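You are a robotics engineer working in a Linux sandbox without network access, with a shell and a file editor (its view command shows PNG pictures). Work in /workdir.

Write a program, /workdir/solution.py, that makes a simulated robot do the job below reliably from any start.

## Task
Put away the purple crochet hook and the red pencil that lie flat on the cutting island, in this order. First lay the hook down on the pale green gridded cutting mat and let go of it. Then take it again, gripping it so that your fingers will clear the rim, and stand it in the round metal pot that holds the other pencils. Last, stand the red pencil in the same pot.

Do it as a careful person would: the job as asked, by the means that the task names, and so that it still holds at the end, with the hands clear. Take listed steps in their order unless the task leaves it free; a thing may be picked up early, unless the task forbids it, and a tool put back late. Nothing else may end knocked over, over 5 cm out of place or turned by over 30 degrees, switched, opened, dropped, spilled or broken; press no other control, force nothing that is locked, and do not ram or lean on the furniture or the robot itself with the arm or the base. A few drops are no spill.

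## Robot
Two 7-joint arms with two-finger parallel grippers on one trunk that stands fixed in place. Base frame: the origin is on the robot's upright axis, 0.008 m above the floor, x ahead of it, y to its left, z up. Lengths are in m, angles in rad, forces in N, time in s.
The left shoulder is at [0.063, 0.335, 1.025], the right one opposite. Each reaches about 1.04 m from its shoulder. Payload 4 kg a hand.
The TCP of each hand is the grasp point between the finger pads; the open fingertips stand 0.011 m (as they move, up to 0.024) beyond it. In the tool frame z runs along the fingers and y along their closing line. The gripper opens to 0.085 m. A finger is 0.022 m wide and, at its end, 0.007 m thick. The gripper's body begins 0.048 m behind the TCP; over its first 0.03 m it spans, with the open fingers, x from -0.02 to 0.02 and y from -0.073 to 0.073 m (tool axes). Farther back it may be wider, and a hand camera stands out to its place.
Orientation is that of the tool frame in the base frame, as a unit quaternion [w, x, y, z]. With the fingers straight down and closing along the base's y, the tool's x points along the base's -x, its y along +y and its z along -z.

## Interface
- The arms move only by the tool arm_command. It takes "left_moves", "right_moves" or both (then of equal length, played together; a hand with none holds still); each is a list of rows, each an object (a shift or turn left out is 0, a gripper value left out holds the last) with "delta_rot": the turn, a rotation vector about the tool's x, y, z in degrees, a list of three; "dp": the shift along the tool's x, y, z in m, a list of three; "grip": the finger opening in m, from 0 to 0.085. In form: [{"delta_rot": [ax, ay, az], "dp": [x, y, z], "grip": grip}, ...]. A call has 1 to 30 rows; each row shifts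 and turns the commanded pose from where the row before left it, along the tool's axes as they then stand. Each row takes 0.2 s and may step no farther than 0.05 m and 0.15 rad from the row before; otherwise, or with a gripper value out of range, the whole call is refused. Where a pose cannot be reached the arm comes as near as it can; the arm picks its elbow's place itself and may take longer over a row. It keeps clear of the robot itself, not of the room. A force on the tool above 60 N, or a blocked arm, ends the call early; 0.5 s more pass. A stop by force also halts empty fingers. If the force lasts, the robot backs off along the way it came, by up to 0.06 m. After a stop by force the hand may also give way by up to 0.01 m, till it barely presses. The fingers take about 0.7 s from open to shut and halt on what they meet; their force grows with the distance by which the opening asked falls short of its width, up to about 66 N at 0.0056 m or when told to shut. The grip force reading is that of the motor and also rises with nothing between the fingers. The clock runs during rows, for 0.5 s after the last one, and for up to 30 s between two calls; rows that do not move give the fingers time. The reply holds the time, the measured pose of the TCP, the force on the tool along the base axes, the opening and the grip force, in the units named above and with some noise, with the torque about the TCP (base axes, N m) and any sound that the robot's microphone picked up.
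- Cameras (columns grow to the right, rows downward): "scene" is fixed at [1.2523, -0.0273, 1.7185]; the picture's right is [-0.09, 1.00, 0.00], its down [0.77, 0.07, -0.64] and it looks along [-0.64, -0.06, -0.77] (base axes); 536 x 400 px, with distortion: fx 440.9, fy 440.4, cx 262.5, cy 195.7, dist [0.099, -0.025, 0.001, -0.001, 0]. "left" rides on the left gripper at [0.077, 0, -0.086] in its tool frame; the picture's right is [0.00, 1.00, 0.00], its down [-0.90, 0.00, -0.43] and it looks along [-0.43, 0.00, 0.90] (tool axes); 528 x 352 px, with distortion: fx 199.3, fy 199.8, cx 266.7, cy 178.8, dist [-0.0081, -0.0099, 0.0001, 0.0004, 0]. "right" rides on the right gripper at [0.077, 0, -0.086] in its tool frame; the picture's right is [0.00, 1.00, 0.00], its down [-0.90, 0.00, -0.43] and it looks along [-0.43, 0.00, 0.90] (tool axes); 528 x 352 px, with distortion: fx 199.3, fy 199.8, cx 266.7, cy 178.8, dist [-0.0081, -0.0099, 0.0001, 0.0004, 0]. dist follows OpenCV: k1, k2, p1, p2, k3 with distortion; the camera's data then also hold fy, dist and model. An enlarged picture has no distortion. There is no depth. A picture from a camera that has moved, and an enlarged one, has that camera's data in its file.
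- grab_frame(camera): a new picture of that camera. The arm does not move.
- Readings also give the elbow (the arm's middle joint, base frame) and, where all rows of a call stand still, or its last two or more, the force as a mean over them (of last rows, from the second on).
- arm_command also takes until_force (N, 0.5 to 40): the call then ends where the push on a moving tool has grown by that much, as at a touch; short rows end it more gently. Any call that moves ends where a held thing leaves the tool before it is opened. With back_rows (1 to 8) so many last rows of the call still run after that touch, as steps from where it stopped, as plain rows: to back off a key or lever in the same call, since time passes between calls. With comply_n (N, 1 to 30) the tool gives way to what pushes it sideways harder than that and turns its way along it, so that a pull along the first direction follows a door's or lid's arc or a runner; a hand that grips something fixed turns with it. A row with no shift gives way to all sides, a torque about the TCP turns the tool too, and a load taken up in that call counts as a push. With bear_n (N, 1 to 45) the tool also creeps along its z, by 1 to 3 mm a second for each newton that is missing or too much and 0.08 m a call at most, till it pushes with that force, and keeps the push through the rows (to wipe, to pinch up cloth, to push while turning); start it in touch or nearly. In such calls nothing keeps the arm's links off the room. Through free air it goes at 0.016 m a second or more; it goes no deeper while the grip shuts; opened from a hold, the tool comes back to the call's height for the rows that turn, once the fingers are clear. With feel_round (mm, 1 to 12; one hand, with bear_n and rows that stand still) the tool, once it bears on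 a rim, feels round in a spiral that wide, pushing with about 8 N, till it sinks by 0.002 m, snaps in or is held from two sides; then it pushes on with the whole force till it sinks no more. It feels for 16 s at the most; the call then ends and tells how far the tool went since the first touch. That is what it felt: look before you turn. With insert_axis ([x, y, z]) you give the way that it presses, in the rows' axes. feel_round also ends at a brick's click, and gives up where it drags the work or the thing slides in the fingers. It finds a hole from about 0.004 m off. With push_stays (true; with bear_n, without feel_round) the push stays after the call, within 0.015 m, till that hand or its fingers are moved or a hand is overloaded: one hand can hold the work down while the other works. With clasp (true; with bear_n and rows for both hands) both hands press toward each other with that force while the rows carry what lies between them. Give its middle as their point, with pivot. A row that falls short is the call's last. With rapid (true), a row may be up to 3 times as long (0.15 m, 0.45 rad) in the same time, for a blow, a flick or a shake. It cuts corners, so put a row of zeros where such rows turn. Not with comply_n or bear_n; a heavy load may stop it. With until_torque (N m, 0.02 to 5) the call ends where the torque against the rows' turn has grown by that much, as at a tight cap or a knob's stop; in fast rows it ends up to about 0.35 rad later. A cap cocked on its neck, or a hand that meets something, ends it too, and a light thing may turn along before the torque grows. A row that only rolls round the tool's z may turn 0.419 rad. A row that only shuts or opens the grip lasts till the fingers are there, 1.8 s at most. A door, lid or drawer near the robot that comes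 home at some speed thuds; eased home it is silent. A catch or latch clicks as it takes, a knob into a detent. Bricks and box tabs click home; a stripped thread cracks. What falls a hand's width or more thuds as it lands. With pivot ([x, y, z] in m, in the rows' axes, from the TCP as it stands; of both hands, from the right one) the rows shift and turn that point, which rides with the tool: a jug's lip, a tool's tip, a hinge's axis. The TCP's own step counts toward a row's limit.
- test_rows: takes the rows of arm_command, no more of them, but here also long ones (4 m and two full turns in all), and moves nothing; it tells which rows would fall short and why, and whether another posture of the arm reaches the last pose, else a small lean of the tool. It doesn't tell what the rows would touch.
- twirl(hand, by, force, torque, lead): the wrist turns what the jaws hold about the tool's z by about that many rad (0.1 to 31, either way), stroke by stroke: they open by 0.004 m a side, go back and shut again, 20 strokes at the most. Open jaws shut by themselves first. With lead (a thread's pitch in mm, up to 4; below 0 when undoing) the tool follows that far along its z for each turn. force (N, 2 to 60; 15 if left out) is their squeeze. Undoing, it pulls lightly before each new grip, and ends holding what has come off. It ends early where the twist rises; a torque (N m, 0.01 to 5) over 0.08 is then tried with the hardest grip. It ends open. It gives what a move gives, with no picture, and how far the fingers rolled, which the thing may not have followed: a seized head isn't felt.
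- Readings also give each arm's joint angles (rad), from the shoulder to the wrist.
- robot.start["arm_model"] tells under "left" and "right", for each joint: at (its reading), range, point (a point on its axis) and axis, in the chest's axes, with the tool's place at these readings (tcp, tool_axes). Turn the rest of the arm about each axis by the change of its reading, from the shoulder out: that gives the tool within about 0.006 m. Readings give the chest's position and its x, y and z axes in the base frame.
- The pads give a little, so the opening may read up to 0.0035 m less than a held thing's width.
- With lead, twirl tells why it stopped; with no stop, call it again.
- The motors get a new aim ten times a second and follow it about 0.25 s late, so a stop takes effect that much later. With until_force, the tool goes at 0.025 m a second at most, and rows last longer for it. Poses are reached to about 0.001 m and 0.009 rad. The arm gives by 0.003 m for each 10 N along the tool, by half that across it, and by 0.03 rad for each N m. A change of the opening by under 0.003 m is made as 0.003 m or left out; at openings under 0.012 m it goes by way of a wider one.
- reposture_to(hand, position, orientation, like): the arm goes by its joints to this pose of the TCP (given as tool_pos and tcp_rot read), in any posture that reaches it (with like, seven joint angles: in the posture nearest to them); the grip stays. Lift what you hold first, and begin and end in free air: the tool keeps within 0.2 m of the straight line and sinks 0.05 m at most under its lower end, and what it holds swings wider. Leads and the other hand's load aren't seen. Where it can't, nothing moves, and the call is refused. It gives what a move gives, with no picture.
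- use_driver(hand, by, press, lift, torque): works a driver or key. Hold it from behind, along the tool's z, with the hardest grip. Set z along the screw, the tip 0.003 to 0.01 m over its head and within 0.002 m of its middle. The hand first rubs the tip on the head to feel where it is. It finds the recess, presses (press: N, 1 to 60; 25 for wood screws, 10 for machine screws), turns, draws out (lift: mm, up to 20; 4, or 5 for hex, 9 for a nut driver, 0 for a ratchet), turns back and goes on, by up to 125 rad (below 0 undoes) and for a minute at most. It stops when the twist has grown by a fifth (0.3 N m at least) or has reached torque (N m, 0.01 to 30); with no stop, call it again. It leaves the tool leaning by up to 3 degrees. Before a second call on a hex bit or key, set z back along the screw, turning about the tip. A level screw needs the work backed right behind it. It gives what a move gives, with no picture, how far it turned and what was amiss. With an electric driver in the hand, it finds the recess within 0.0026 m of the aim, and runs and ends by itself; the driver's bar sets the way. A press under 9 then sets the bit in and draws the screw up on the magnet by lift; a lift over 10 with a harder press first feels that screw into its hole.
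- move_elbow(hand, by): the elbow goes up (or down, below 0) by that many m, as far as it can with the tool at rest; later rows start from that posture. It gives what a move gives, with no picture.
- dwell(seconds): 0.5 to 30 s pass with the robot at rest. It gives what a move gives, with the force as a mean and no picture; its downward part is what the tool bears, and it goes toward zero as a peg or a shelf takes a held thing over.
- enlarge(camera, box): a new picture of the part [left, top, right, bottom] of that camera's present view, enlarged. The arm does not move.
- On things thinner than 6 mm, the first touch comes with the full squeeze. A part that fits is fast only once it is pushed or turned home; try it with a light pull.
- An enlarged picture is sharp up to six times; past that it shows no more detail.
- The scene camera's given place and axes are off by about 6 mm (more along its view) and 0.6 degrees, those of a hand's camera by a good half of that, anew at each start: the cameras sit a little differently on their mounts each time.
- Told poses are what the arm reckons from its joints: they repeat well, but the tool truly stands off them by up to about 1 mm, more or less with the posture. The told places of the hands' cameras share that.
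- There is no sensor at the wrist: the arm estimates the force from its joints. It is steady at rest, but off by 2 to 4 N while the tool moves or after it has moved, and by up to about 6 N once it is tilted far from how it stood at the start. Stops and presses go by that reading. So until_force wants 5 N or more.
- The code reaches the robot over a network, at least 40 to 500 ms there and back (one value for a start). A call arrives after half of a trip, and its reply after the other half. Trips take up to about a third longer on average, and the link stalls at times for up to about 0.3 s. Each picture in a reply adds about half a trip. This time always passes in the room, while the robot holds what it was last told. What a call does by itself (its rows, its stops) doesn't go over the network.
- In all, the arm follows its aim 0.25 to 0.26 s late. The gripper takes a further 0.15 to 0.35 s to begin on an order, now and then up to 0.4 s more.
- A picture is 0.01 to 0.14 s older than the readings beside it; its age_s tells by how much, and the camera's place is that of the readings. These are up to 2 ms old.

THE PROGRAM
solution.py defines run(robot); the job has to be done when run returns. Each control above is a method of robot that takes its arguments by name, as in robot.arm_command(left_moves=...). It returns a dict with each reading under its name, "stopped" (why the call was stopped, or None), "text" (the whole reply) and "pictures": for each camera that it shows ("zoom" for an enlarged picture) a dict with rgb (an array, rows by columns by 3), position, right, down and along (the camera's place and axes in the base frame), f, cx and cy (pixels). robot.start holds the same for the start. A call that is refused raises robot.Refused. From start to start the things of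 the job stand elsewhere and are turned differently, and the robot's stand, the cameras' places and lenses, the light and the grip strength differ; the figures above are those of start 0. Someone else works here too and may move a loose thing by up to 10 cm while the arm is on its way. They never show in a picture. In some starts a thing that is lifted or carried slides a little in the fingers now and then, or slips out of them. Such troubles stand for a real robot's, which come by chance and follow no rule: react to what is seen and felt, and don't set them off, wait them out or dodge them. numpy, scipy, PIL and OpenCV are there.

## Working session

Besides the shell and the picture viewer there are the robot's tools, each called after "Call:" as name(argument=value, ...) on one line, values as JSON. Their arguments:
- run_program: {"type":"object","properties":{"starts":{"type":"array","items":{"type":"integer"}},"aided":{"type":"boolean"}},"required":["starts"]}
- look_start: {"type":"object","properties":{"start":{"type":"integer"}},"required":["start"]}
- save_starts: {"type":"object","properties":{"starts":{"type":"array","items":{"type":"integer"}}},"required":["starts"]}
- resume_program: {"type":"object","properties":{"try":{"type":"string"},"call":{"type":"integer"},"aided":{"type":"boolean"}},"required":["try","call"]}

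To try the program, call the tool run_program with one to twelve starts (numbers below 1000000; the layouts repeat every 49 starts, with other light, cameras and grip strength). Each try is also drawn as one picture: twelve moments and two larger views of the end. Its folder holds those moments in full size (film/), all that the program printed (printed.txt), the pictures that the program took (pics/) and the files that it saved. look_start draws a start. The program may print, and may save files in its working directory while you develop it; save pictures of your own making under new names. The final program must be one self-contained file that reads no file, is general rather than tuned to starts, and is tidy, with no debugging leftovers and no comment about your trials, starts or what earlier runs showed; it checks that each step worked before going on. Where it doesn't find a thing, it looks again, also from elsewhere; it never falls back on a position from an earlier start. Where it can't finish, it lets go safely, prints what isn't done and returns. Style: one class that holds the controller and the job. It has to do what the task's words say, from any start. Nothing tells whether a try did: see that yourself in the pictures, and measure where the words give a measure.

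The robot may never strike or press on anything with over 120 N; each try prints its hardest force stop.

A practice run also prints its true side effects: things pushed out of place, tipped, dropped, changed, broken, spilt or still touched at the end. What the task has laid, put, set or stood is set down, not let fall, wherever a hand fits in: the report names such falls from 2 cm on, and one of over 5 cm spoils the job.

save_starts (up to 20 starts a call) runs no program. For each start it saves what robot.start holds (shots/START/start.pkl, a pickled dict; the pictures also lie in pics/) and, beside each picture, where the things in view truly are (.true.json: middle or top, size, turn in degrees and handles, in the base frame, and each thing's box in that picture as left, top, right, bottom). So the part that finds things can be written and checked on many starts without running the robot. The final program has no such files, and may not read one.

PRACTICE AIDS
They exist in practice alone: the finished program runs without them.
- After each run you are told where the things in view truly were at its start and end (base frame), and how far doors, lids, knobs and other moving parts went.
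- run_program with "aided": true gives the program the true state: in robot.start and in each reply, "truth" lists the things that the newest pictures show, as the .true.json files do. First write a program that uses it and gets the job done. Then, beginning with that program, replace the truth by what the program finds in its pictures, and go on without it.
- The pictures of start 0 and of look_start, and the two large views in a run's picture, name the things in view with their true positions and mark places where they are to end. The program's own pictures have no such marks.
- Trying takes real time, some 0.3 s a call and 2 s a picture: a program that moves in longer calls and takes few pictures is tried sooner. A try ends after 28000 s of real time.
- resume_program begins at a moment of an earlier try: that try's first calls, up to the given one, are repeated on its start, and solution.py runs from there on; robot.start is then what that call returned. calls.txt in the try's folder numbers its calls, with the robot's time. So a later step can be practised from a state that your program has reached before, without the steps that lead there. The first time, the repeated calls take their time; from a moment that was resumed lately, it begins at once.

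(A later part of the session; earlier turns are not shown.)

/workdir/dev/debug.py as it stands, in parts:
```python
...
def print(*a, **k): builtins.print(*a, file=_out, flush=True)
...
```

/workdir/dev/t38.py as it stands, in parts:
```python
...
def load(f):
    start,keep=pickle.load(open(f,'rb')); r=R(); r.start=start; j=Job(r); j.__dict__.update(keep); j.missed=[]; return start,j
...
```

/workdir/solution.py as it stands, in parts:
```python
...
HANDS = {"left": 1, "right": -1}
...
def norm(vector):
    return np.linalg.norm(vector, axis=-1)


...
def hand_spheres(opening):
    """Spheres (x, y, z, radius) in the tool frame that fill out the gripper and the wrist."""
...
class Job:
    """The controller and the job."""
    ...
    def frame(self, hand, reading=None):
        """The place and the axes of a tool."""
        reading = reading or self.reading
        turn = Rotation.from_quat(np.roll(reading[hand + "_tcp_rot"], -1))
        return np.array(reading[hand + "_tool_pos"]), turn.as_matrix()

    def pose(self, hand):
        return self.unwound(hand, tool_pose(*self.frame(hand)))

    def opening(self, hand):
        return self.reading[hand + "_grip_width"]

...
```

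View /workdir/view/matpics2.png

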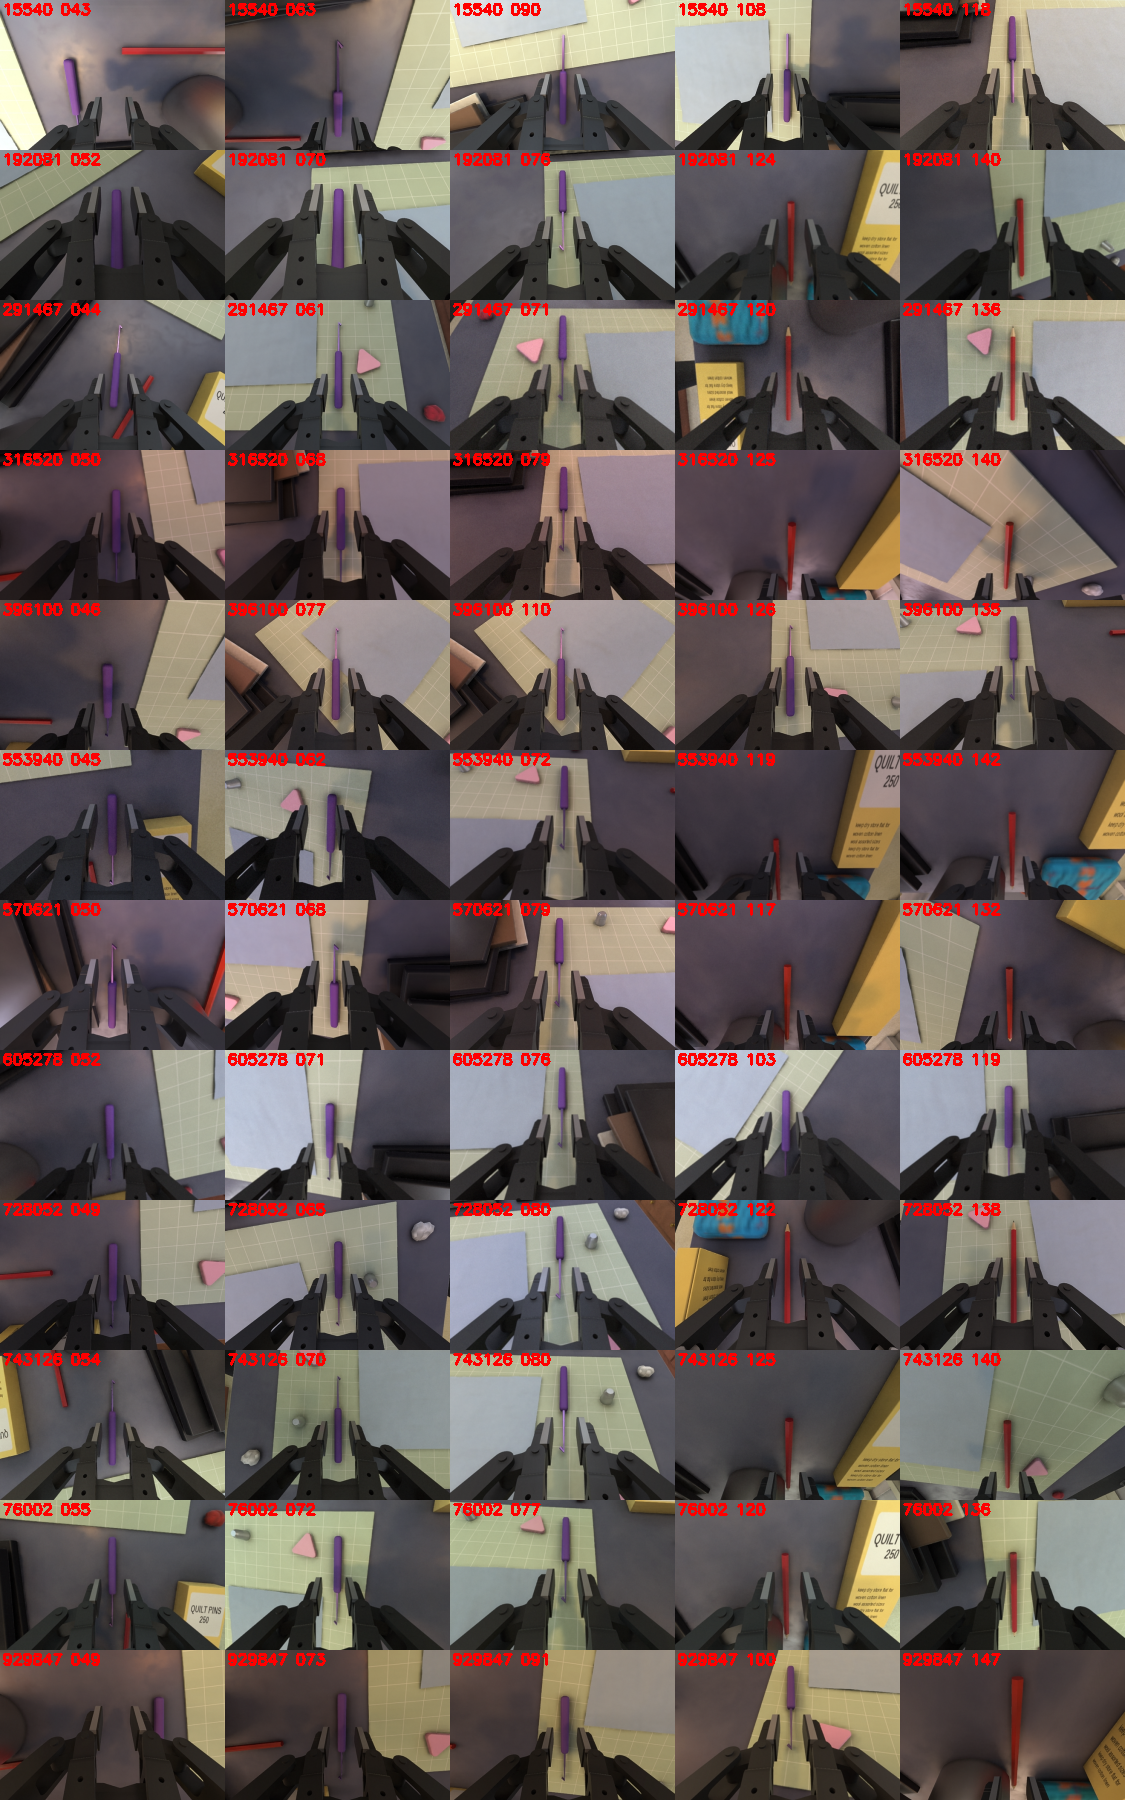

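View /workdir/runs/073_start605278/film.png

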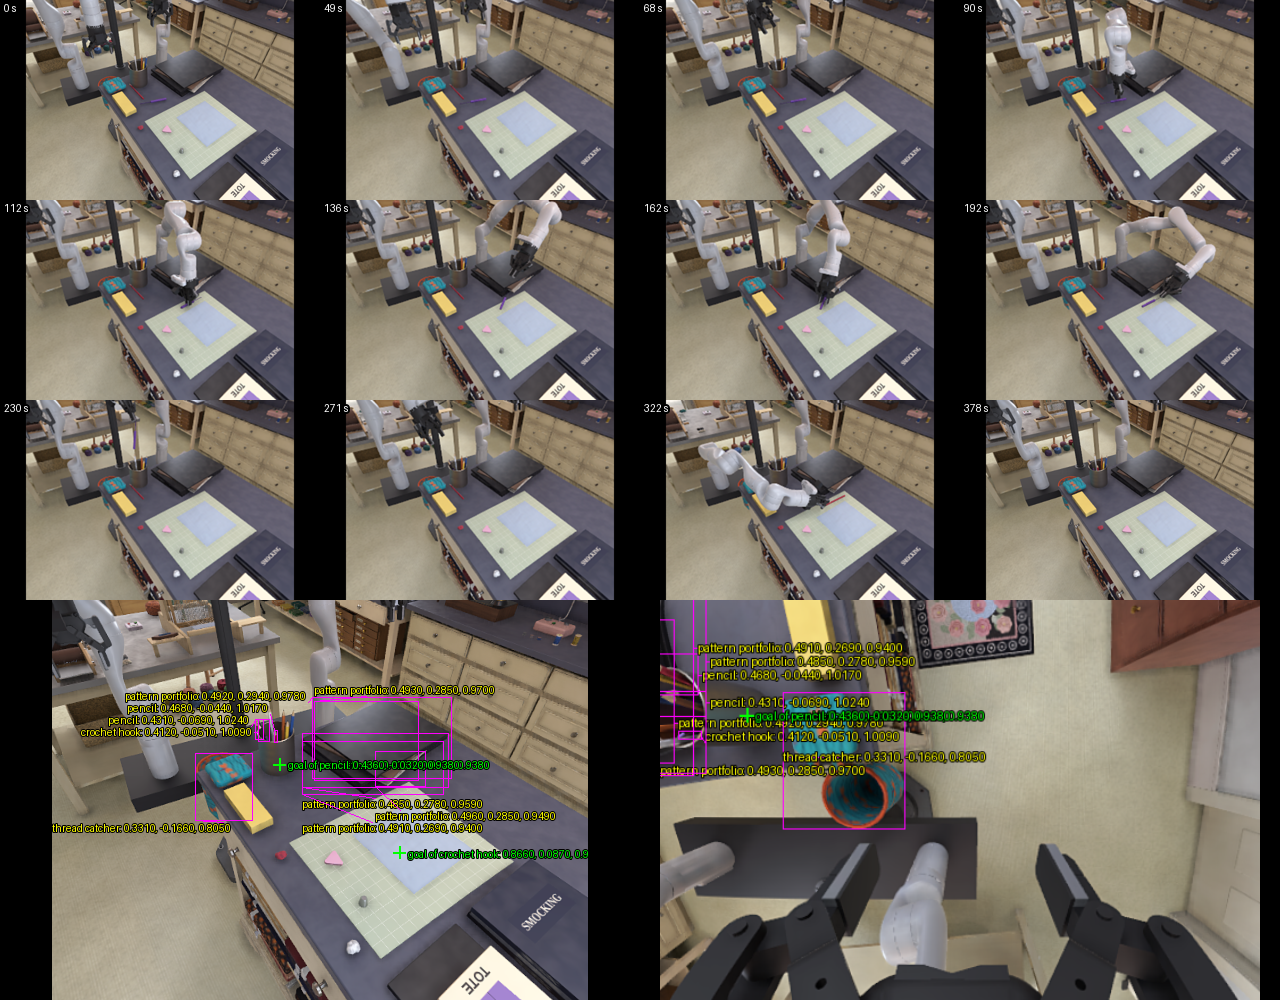

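```bash
cd /workdir && python3 - <<'E'
import cv2,glob,numpy as np
fs=sorted(glob.glob('runs/073_start605278/film/*.png'))
a=cv2.imread(fs[0]); print(a.shape)
T=[]
for f in fs:
    b=cv2.imread(f); d=np.clip(np.abs(b.astype(int)-a)*4,0,255).astype(np.uint8)
    t=np.hstack([b[60:220,200:440],d[60:220,200:440]]); t=t.copy(); cv2.putText(t,f.split('/')[-1],(2,14),0,.5,(0,0,255),1); T.append(t)
cv2.imwrite('view/port.png',np.vstack([np.hstack(T[i:i+3]) for i in range(0,12,3)]))
E
awk '{printf "%s:%s:%s ", $1,$2,substr($4,1,3)}' runs/073_start605278/calls.txt | cut -c400-
```

```text
(400, 640, 3)
1.2:arm 36:71.3:enl 37:76.8:tes 38:80.7:arm 39:82.2:arm 40:83.7:arm 41:84.0:tes 42:89.5:arm 43:89.6:enl 44:90.8:arm 45:93.7:arm 46:94.5:arm 47:95.8:arm 48:97.2:arm 49:97.5:tes 50:104.9:arm 51:105.9:arm 52:106.6:arm 53:107.8:arm 54:108.5:arm 55:111.7:arm 56:112.4:arm 57:113.6:arm 58:115.0:arm 59:115.0:enl 60:120.8:arm 61:121.0:tes 62:124.7:arm 63:124.8:enl 64:126.0:arm 65:129.3:arm 66:130.1:arm 67:131.3:arm 68:132.6:arm 69:133.3:tes 70:134.8:arm 71:136.0:arm 72:136.2:tes 73:139.4:arm 74:140.1:arm 75:141.7:arm 76:141.8:enl 77:142.9:arm 78:143.0:enl 79:145.0:arm 80:145.0:enl 81:147.0:arm 82:147.1:enl 83:153.8:arm 84:154.0:tes 85:156.3:arm 86:156.4:enl 87:157.6:arm 88:161.0:arm 89:161.9:arm 90:163.1:arm 91:164.6:arm 92:164.9:tes 93:167.1:arm 94:168.2:arm 95:169.2:arm 96:172.3:arm 97:173.0:arm 98:174.2:arm 99:175.6:arm 100:175.6:enl 101:181.5:arm 102:181.8:tes 103:184.1:arm 104:184.1:enl 105:186.1:arm 106:186.9:arm 107:189.7:arm 108:190.4:arm 109:191.8:arm 110:193.1:arm 111:194.3:arm 112:194.5:tes 113:198.3:arm 114:199.0:arm 115:200.6:arm 116:200.7:enl 117:202.0:arm 118:202.1:enl 119:203.3:arm 120:203.3:enl 121:204.5:arm 122:205.3:arm 123:205.3:enl 124:211.4:arm 125:211.6:tes 126:215.4:arm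 127:215.5:enl 128:216.7:arm 129:219.7:arm 130:220.5:arm 131:221.8:arm 132:223.2:arm 133:223.9:tes 134:229.8:arm 135:229.9:tes 136:229.9:enl 137:230.1:enl 138:236.7:arm 139:239.8:arm 140:241.4:arm 141:242.2:arm 142:243.3:arm 143:249.5:arm 144:249.5:enl 145:249.8:tes 146:256.4:arm 147:257.1:arm 148:257.9:arm 149:258.1:tes 150:261.8:arm 151:261.9:enl 152:263.1:arm 153:263.1:enl 154:264.4:arm 155:264.4:enl 156:265.7:arm 157:265.8:enl 158:271.5:tes 159:275.2:arm 160:276.5:arm 161:276.7:tes 162:281.6:arm 163:282.4:arm 164:282.4:enl 165:283.7:arm 166:286.7:arm 167:287.5:arm 168:288.8:arm 169:290.2:arm 170:290.5:tes 171:295.4:arm 172:296.6:arm 173:300.1:arm 174:300.8:arm 175:302.0:arm 176:303.6:arm 177:303.6:enl 178:309.3:tes 179:313.6:arm 180:314.4:arm 181:315.8:arm 182:316.0:tes 183:321.9:arm 184:322.0:enl 185:323.2:arm 186:326.6:arm 187:327.4:arm 188:328.6:arm 189:329.9:arm 190:330.7:tes 191:337.3:arm 192:339.6:arm 193:340.4:arm 194:340.4:tes 195:340.5:enl 196:340.6:enl 197:347.2:arm 198:350.6:arm 199:353.4:arm 200:354.5:arm 201:360.9:arm 202:360.9:enl 203:361.2:tes 204:366.9:arm 205:368.3:arm 206:368.4:enl 207:369.6:arm 208:369.6:enl 209:370.8:arm 210:370.9:enl 211:372.1:arm 212:372.8:arm 213:372.9:enl 214:373.5:tes 215:377.0:arm 216:377.8:arm 
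```

View /workdir/view/port.png

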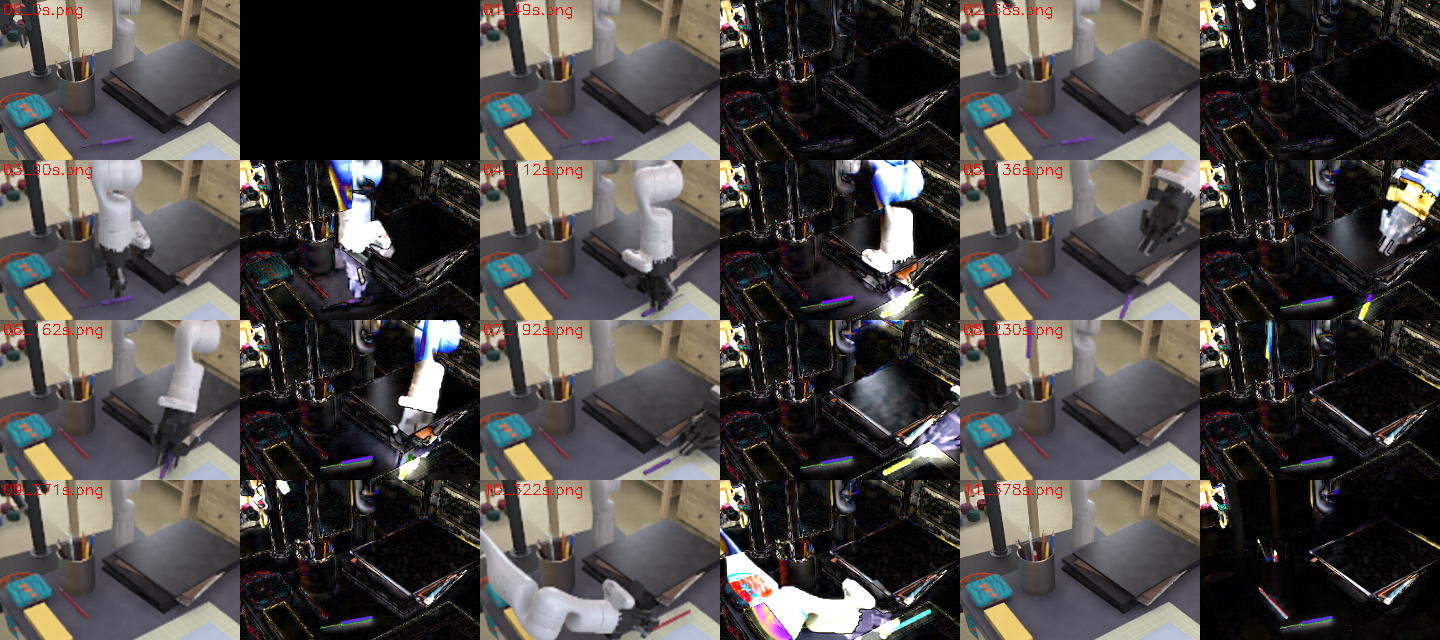

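```bash
cd /workdir && cat final_v5.py > solution.py && cat >> solution.py <<'E'
def run(robot):
    np.set_printoptions(precision=3, suppress=True)
    j=Job.__new__(Job); j.reading=r=robot.start; j.shoulders={h:np.array([0.063,0.335*s,1.025]) for h,s in HANDS.items()}
    print(j.pose('left'), r['left_contact_force'], j.opening('left'))
    tcp,ax=j.frame('left'); S=hand_spheres(j.opening('left')); C=tcp+S[:,:3]@ax.T
    for t in robot.grab_frame(camera='scene')['truth']:
        if 'portfolio' in t['name'] and t['centre'][0]<.7 and t['centre'][1]>0:
            R=Rotation.from_euler('z',t['yaw'],degrees=True).as_matrix(); q=np.abs((C-t['centre'])@R)-np.array(t['size'])/2
            g=norm(np.maximum(q,0))-S[:,3]; i=g.argmin(); print(t['centre'],t['yaw'],t['size'],'gap %.4f'%g[i],S[i],C[i])
E
```

```text
(no output)
```

Call:
resume_program(try="073_start605278", call=96, aided=true)

```text
start 605278: the program ran to its end; ended at 172 s after 1 calls; force stops 0; side effects: cutting mat is still touched; hook is still touched; picture: runs/074_start605278/film.png
truly, at the start (base frame, m): crochet hook middle [0.625, -0.031, 0.939], turned 168.0 degrees; cutting mat top [0.866, 0.087, 0.936], turned -83.0 degrees; pencil middle [0.503, -0.081, 0.938], turned -82.0 degrees; pencil middle [0.431, -0.069, 1.024], turned -84.0 degrees; pencil middle [0.452, -0.065, 1.02], turned -84.0 degrees; pencil middle [0.398, -0.028, 1.021], turned -83.0 degrees; pencil middle [0.474, -0.019, 1.025], turned -83.0 degrees; pencil pot middle [0.436, -0.032, 0.994], turned -83.0 degrees; pencil middle [0.415, -0.001, 1.018], turned -84.0 degrees; pencil middle [0.451, 0.004, 1.029], turned -83.0 degrees; pin box middle [0.574, -0.178, 0.946], turned 97.0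 degrees; thread catcher middle [0.331, -0.166, 0.805], turned -83.0 degrees; pattern portfolio middle [0.487, 0.286, 0.978], turned -81.0 degrees; pattern portfolio middle [0.487, 0.277, 0.97], turned -69.0 degrees; pattern portfolio middle [0.485, 0.278, 0.959], turned -80.0 degrees; pattern portfolio middle [0.491, 0.269, 0.94], turned -77.0 degrees
truly, at the end (base frame, m): crochet hook middle [0.724, 0.154, 0.943], turned 5.0 degrees; cutting mat top [0.866, 0.087, 0.936], turned -83.0 degrees; pencil middle [0.503, -0.081, 0.938], turned -82.0 degrees; fabric square middle [0.861, 0.132, 0.937], its own corners [[0.747, 0.216, 0.937], [0.777, 0.018, 0.937], [0.974, 0.048, 0.937], [0.945, 0.246, 0.937]], 100% lying open; cutting mat middle [0.866, 0.087, 0.935], turned -83.0 degrees; marking chalk middle [0.824, -0.058, 0.941], turned -63.0 degrees; near island drawer middle [0.769, -0.047, 0.778], slid to 0.0 (shut 0.0, open 0.312); pattern portfolio middle [0.491, 0.269, 0.94], turned -77.0 degrees; pattern portfolio middle [0.493, 0.285, 0.97], turned -66.0 degrees; pattern portfolio middle [0.485, 0.278, 0.959], turned -80.0 degrees; pattern portfolio middle [0.492, 0.294, 0.978], turned -78.0 degrees; thimble middle [0.943, -0.06, 0.948], turned -83.0 degrees; thread tangle middle [0.753, -0.162, 0.941], turned -21.0 degrees; pencil middle [0.474, -0.019, 1.025], turned -83.0 degrees; pencil middle [0.451, 0.004, 1.029], turned -83.0 degrees; pencil pot middle [0.436, -0.032, 0.994], turned -83.0 degrees
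truly, parts that move: near island drawer slides from 0 (shut) to 312 (open) mm: 0 at the start, 0 to 0 on the way, 0 at the end
[ 0.726  0.135  0.964 -1.484  0.523 -0.002] [0.1, 2.5, -0.8] 0.012
[0.491, 0.269, 0.94] -77.0 [0.36, 0.27, 0.012] gap 0.0442 [-0.005  0.013  0.01   0.007] [0.713 0.133 0.953]
[0.493, 0.285, 0.97] -66.0 [0.31, 0.27, 0.008] gap 0.0376 [ 0.     0.044 -0.046  0.013] [0.681 0.154 1.004]
[0.485, 0.278, 0.959] -80.0 [0.37, 0.27, 0.014] gap 0.0393 [ 0.     0.044 -0.046  0.013] [0.681 0.154 1.004]
[0.492, 0.294, 0.978] -78.0 [0.33, 0.27, 0.008] gap 0.0189 [ 0.     0.044 -0.046  0.013] [0.681 0.154 1.004]
```

```bash
cd /workdir && cp solution.py dev/probe_port.py; cp final_v5.py solution.py; sed -n '153,238p' src/c_see.py; cat dev/replay.py | head -50
```

```text
    def map_heights(self, views):
        """Set the height of the top and the relief of what lies on it. Returns which map cells
        show flat markings, such as the mat's grid."""
        levels, self.relief, flat = [], np.zeros(MAP_SHAPE), np.zeros(MAP_SHAPE, bool)
        heights = np.arange(EYE_HEIGHT - 0.47, EYE_HEIGHT - 0.2, 0.004)
        for series in views.values():
            cloud = self.agreed(self.stereo(series, heights, 1) + self.stereo(series, heights[::2], 2), 0.005)
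            spread = cloud[np.unique(np.rint(cloud / 0.012), axis=0, return_index=True)[1], 2]
            counts = [np.sum(np.abs(spread - height) < 0.005) for height in heights]
            level = np.median(spread[np.abs(spread - heights[np.argmax(counts)]) < 0.007])
            above = cloud[:, 2] - level + MAT_THICKNESS
            np.maximum.at(self.relief, self.cells(cloud), np.where(above > 0.016, above, 0))
            flat[self.cells(cloud[np.abs(above - MAT_THICKNESS) < 0.008])] = True
            levels.append(level - MAT_THICKNESS / 2)
        self.top = np.median(self.felt or levels)
        return flat

    def map_surfaces(self, views, flat):
        """Set which map cells are the mat and which of them are bare. Returns the colours of all
        cells and which of the others are free of edges."""
        grid = self.level_grid(MAP_CORNER, MAP_SHAPE, CELL, self.top + MAT_THICKNESS)
        layers, slopes = [], []
        for series in views.values():
            stack = []
            for view in series:
                image, valid = self.read(view._replace(image=cv2.GaussianBlur(view.image, (0, 0), 1.2)), grid)
                stack.append(np.where(valid[..., None], image, np.nan))
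                slopes.append(np.hypot(*np.gradient(stack[-1], axis=(0, 1))).max(2))
            if layers:
                stack = stack - middle((middle(stack) - middle(layers)).reshape(-1, 3))
            layers += list(stack)
        mosaic = middle(layers)
        plain = middle(slopes) < 0.07
        tint, light = self.tint(mosaic), mosaic[..., 1]
        bright = light > np.nanpercentile(light[flat], 90) - 0.4
        labels, count = ndimage.label(ndimage.binary_opening(bright, disc(3)))
        inner = ndimage.binary_erosion(labels > 0, disc(3))
        marks = ndimage.sum(flat & inner, labels, np.arange(1, count + 1))
        if not count or marks.max() < 30:
            raise Trouble("the cutting mat was not found")
        self.mat = ndimage.binary_fill_holes(labels == 1 + np.argmax(marks))
        depth = ndimage.distance_transform_edt(self.mat) * CELL
        colour = middle(mosaic[(depth > 0.01) & (depth < 0.04)])
        off = tint - self.tint(colour)
        bluer = np.clip(np.nanpercentile(off[depth > 0.01, 1], 90) / 2, 0.04, 0.1)
        bare = self.mat & (np.abs(off[..., 0]) < 0.1) & (off[..., 1] < bluer) & (light > colour[1] - 0.3)
        bare = ndimage.median_filter(bare, 3)
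        for things in (self.mat & ~bare, ~ndimage.binary_dilation(self.mat, disc(2)) & ~plain):
            labels = ndimage.label(ndimage.binary_fill_holes(things))[0]
            for label, box in enumerate(ndimage.find_objects(labels), 1):
                thing = labels[box] == label
                if thing.sum() >= 8 and max(thing.shape) * CELL < 0.065:
                    self.relief[box] = np.maximum(self.relief[box], 0.02 * thing)
        self.bare = bare & (self.relief == 0)
        return mosaic, plain & ~self.mat & (self.relief == 0)

    def map_free_top(self, plain):
        """Set which map cells are the empty top between the mat, the pot and the rods, how much flat
        room there is round each cell, and how far it is outside that part of the island (below 0 inside it)."""
        marks = np.transpose(self.cells(np.array([self.pot, *(place[:3] for place in self.lying.values())])))
        hull, ring = np.zeros(MAP_SHAPE, np.uint8), np.zeros(MAP_SHAPE, np.uint8)
        cv2.fillPoly(hull, [cv2.convexHull(np.vstack([np.argwhere(self.mat), marks])[:, ::-1].astype(np.int32))], 1)
        for row, column in marks[1:]:
            cv2.circle(ring, (int(column), int(row)), 7, 1)
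        labels = ndimage.label(ndimage.binary_opening(plain, disc(2)))[0]
        counts = np.bincount(labels[ring > 0], minlength=2)
        self.free = (labels == 1 + np.argmax(counts[1:])) & (cv2.dilate(hull, disc(5)) > 0)
        self.room = sum(ndimage.distance_transform_edt(area) for area in (self.bare, self.free)) * CELL
        outside = (hull == 0) | (self.relief > 0.025)
        self.astray = (ndimage.distance_transform_edt(outside) - ndimage.distance_transform_edt(~outside)) * CELL

    def tidy_relief(self, mosaic):
        """Drop tall specks, and fill in tall things between their edges wherever the top doesn't show."""
        for least in (0.1, 0.06):
            support = cv2.filter2D((self.relief > least - 0.02).astype(np.float32), -1, disc(8))
            self.relief[(self.relief > least) & (support < 16)] = 0
        tall = np.where(self.relief > 0.025, self.relief, 0).astype(np.float32)
        filled = cv2.dilate(cv2.morphologyEx(tall, cv2.MORPH_CLOSE, disc(40)), disc(8))
        clear = np.zeros(MAP_SHAPE, bool)
        for name, place in self.lying.items():
            clear[self.cells(along_rod(place, np.arange(0, RODS[name].length, CELL / 2)))] = True
        clear = ndimage.binary_dilation(clear, disc(4)) | self.mat | self.free
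        clear |= np.abs(mosaic - middle(mosaic[self.free])).max(2) < 0.25
        clear |= norm(self.level_grid(MAP_CORNER, MAP_SHAPE, CELL, self.top) - self.pot) < POT_RADIUS + 0.03
        self.relief = np.maximum(self.relief, filled * ndimage.binary_opening(~clear, disc(3)))

import pickle, numpy as np
class Stop(BaseException): pass
class Refused(Exception): pass
class Fake:
    def __init__(s, start, log, n): s.start, s.log, s.n, s.i, s.Refused = start, log, n, 0, Refused
    def __getattr__(s, name):
        def call(**k):
            if s.i >= s.n: raise Stop
            e = s.log[s.i]; assert e[0] == name, (s.i, e[0], name); s.i += 1
            return e[2]
        return call
def replay(d, n):
    g = {}; exec(open(d + '/solution.py').read().split('# ---- DEV ONLY')[0], g)
    start, log, keep = pickle.load(open(d + '/log.pkl', 'rb'))
    j = g['Job'](Fake(start, log, n))
    try: j.run()
    except Stop: pass
    np.set_printoptions(precision=3, suppress=True, linewidth=200)
    return g, j, log
```

```bash
cd /workdir && cat > dev/corner_ev.py <<'E'
import pickle,numpy as np,sys
from scipy import ndimage
from scipy.spatial.transform import Rotation
C0,CELL=np.array([.2,-.7]),.004
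out=[]
for d in sys.argv[1:]:
    try: start,log,keep=pickle.load(open(d+'/log.pkl','rb'))
    except Exception: continue
    if keep['relief'] is None: continue
    T={}
    for e in log[:19]:
        for t in e[2].get('truth',[]):
            if 'portfolio' in t['name']: T[tuple(t['centre'])]=t
    H=np.arange(0,.2,CELL)[:,None,None]; F=ndimage.distance_transform_edt(H>=keep['relief'])*CELL
    worst=(0,None)
    for t in T.values():
        if np.linalg.norm((t['centre']-keep['pot'])[:2])>.45: continue
        R=Rotation.from_euler('z',t['yaw'],degrees=True).as_matrix(); u=np.linspace(-1,1,30); o=np.ones(30)
        P=np.vstack([np.c_[u,o,o],np.c_[u,-o,o],np.c_[o,u,o],np.c_[-o,u,o]])*t['size']/2@R.T+t['centre']
        ij=np.clip(np.rint((P[:,:2]-C0)/CELL).astype(int),0,[259,349])
        near=ndimage.distance_transform_edt(~(keep['mat']|keep['free']))[ij[:,0],ij[:,1]]*CELL<.06
        g=F[np.rint((P[:,2]-keep['top'])/CELL).astype(int),ij[:,0],ij[:,1]]*near*(P[:,2]-keep['top']>.025)
        if g.max()>worst[0]: worst=(g.max(),P[g.argmax()].round(2))
    out.append('%s %.0f'%(d[5:].replace('start',''),1000*worst[0]))
print(' | '.join(out))
E
python3 dev/corner_ev.py runs/05[5-7]* runs/06[01]*; cp dev/probe_port.py solution.py
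```

```text
055_149 0 | 055_152 4 | 055_158 4 | 055_217 4 | 055_63 0 | 055_77 0 | 056_112 0 | 056_122 0 | 056_125 0 | 056_149 0 | 056_152 4 | 056_158 4 | 056_217 0 | 056_225 0 | 056_365 8 | 056_54 4 | 056_63 0 | 056_77 0 | 057_112 0 | 057_149 0 | 057_152 4 | 057_169 14 | 057_217 4 | 057_218 4 | 057_225 0 | 057_267 9 | 057_316 14 | 057_35 0 | 057_365 9 | 057_63 0 | 060_169 4 | 060_316 13 | 060_414 8 | 060_463 10 | 060_79 12 | 060_80 4 | 060_81 0 | 060_82 6 | 060_83 6 | 060_84 0 | 060_85 0 | 060_86 0 | 061_79 12 | 061_87 0 | 061_88 0 | 061_89 0 | 061_90 0 | 061_91 0 | 061_92 0 | 061_93 4 | 061_94 8 | 061_95 0 | 061_96 0 | 061_97 6
```

Call:
resume_program(try="073_start605278", call=91, aided=true)

```text
start 605278: the program ran to its end; ended at 165 s after 1 calls; force stops 0; side effects: hook is still touched; picture: runs/075_start605278/film.png
truly, at the start (base frame, m): crochet hook middle [0.625, -0.031, 0.939], turned 168.0 degrees; cutting mat top [0.866, 0.087, 0.936], turned -83.0 degrees; pencil middle [0.503, -0.081, 0.938], turned -82.0 degrees; pencil middle [0.431, -0.069, 1.024], turned -84.0 degrees; pencil middle [0.452, -0.065, 1.02], turned -84.0 degrees; pencil middle [0.398, -0.028, 1.021], turned -83.0 degrees; pencil middle [0.474, -0.019, 1.025], turned -83.0 degrees; pencil pot middle [0.436, -0.032, 0.994], turned -83.0 degrees; pencil middle [0.415, -0.001, 1.018], turned -84.0 degrees; pencil middle [0.451, 0.004, 1.029], turned -83.0 degrees; pin box middle [0.574, -0.178, 0.946], turned 97.0 degrees; thread catcher middle [0.331, -0.166, 0.805], turned -83.0 degrees; pattern portfolio middle [0.487, 0.286, 0.978], turned -81.0 degrees; pattern portfolio middle [0.487, 0.277, 0.97], turned -69.0 degrees; pattern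 portfolio middle [0.485, 0.278, 0.959], turned -80.0 degrees; pattern portfolio middle [0.491, 0.269, 0.94], turned -77.0 degrees
truly, at the end (base frame, m): crochet hook middle [0.695, 0.12, 0.98], turned 40.0 degrees; cutting mat top [0.866, 0.087, 0.936], turned -83.0 degrees; pencil middle [0.503, -0.081, 0.938], turned -82.0 degrees; fabric square middle [0.861, 0.132, 0.937], its own corners [[0.747, 0.216, 0.937], [0.777, 0.018, 0.937], [0.974, 0.048, 0.937], [0.945, 0.246, 0.937]], 100% lying open; cutting mat middle [0.866, 0.087, 0.935], turned -83.0 degrees; marking chalk middle [0.824, -0.058, 0.941], turned -63.0 degrees; pencil middle [0.474, -0.019, 1.025], turned -83.0 degrees; near island drawer middle [0.769, -0.047, 0.778], slid to 0.0 (shut 0.0, open 0.312); thread tangle middle [0.753, -0.162, 0.941], turned -21.0 degrees; pencil middle [0.451, 0.004, 1.029], turned -83.0 degrees; pattern portfolio middle [0.491, 0.269, 0.94], turned -77.0 degrees; pattern portfolio middle [0.488, 0.278, 0.979], turned -69.0 degrees; pattern portfolio middle [0.496, 0.285, 0.949], turned -69.0 degrees; pattern portfolio middle [0.485, 0.278, 0.959], turned -80.0 degrees; pattern portfolio middle [0.487, 0.287, 0.986], turned -81.0 degrees; thimble middle [0.943, -0.06, 0.948], turned -83.0 degrees
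truly, parts that move: near island drawer slides from 0 (shut) to 312 (open) mm: 0 at the start, 0 to 0 on the way, 0 at the end
[ 0.709  0.106  1.    -0.861  0.526 -0.003] [-1.8, 2.5, -4.9] 0.012
[0.491, 0.269, 0.94] -77.0 [0.36, 0.27, 0.012] gap 0.0543 [-0.005  0.013  0.01   0.007] [0.699 0.097 0.988]
[0.488, 0.278, 0.979] -69.0 [0.31, 0.27, 0.008] gap 0.0599 [-0.043  0.    -0.097  0.019] [0.652 0.171 1.062]
[0.496, 0.285, 0.949] -69.0 [0.3, 0.27, 0.006] gap 0.0828 [-0.012 -0.015 -0.019  0.008] [0.707 0.131 1.01 ]
[0.485, 0.278, 0.959] -80.0 [0.37, 0.27, 0.014] gap 0.0481 [-0.012  0.015 -0.019  0.008] [0.684 0.111 1.01 ]
[0.487, 0.287, 0.986] -81.0 [0.33, 0.27, 0.008] gap 0.0467 [-0.012  0.015 -0.019  0.008] [0.684 0.111 1.01 ]
```

```bash
cd /workdir && cp final_v5.py solution.py
```

```text
(no output)
```

```bash
cd /workdir && cmp solution.py final_v5.py && python3 - <<'E'
import random,glob
used={int(d.split('start')[1]) for d in glob.glob('runs/*')}
done={int(d.split('start')[1])%49 for d in glob.glob('runs/073_*')}|{843476%49}
out=[843476]
while len(out)<12:
    s=random.randrange(1000,10**6)
    if s not in used and s%49 not in done: out.append(s); done.add(s%49)
print(out, 843476 in used)
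E
```

```text
[843476, 372339, 385393, 303726, 399496, 370600, 386616, 761870, 129561, 207590, 267585, 574602] False
```

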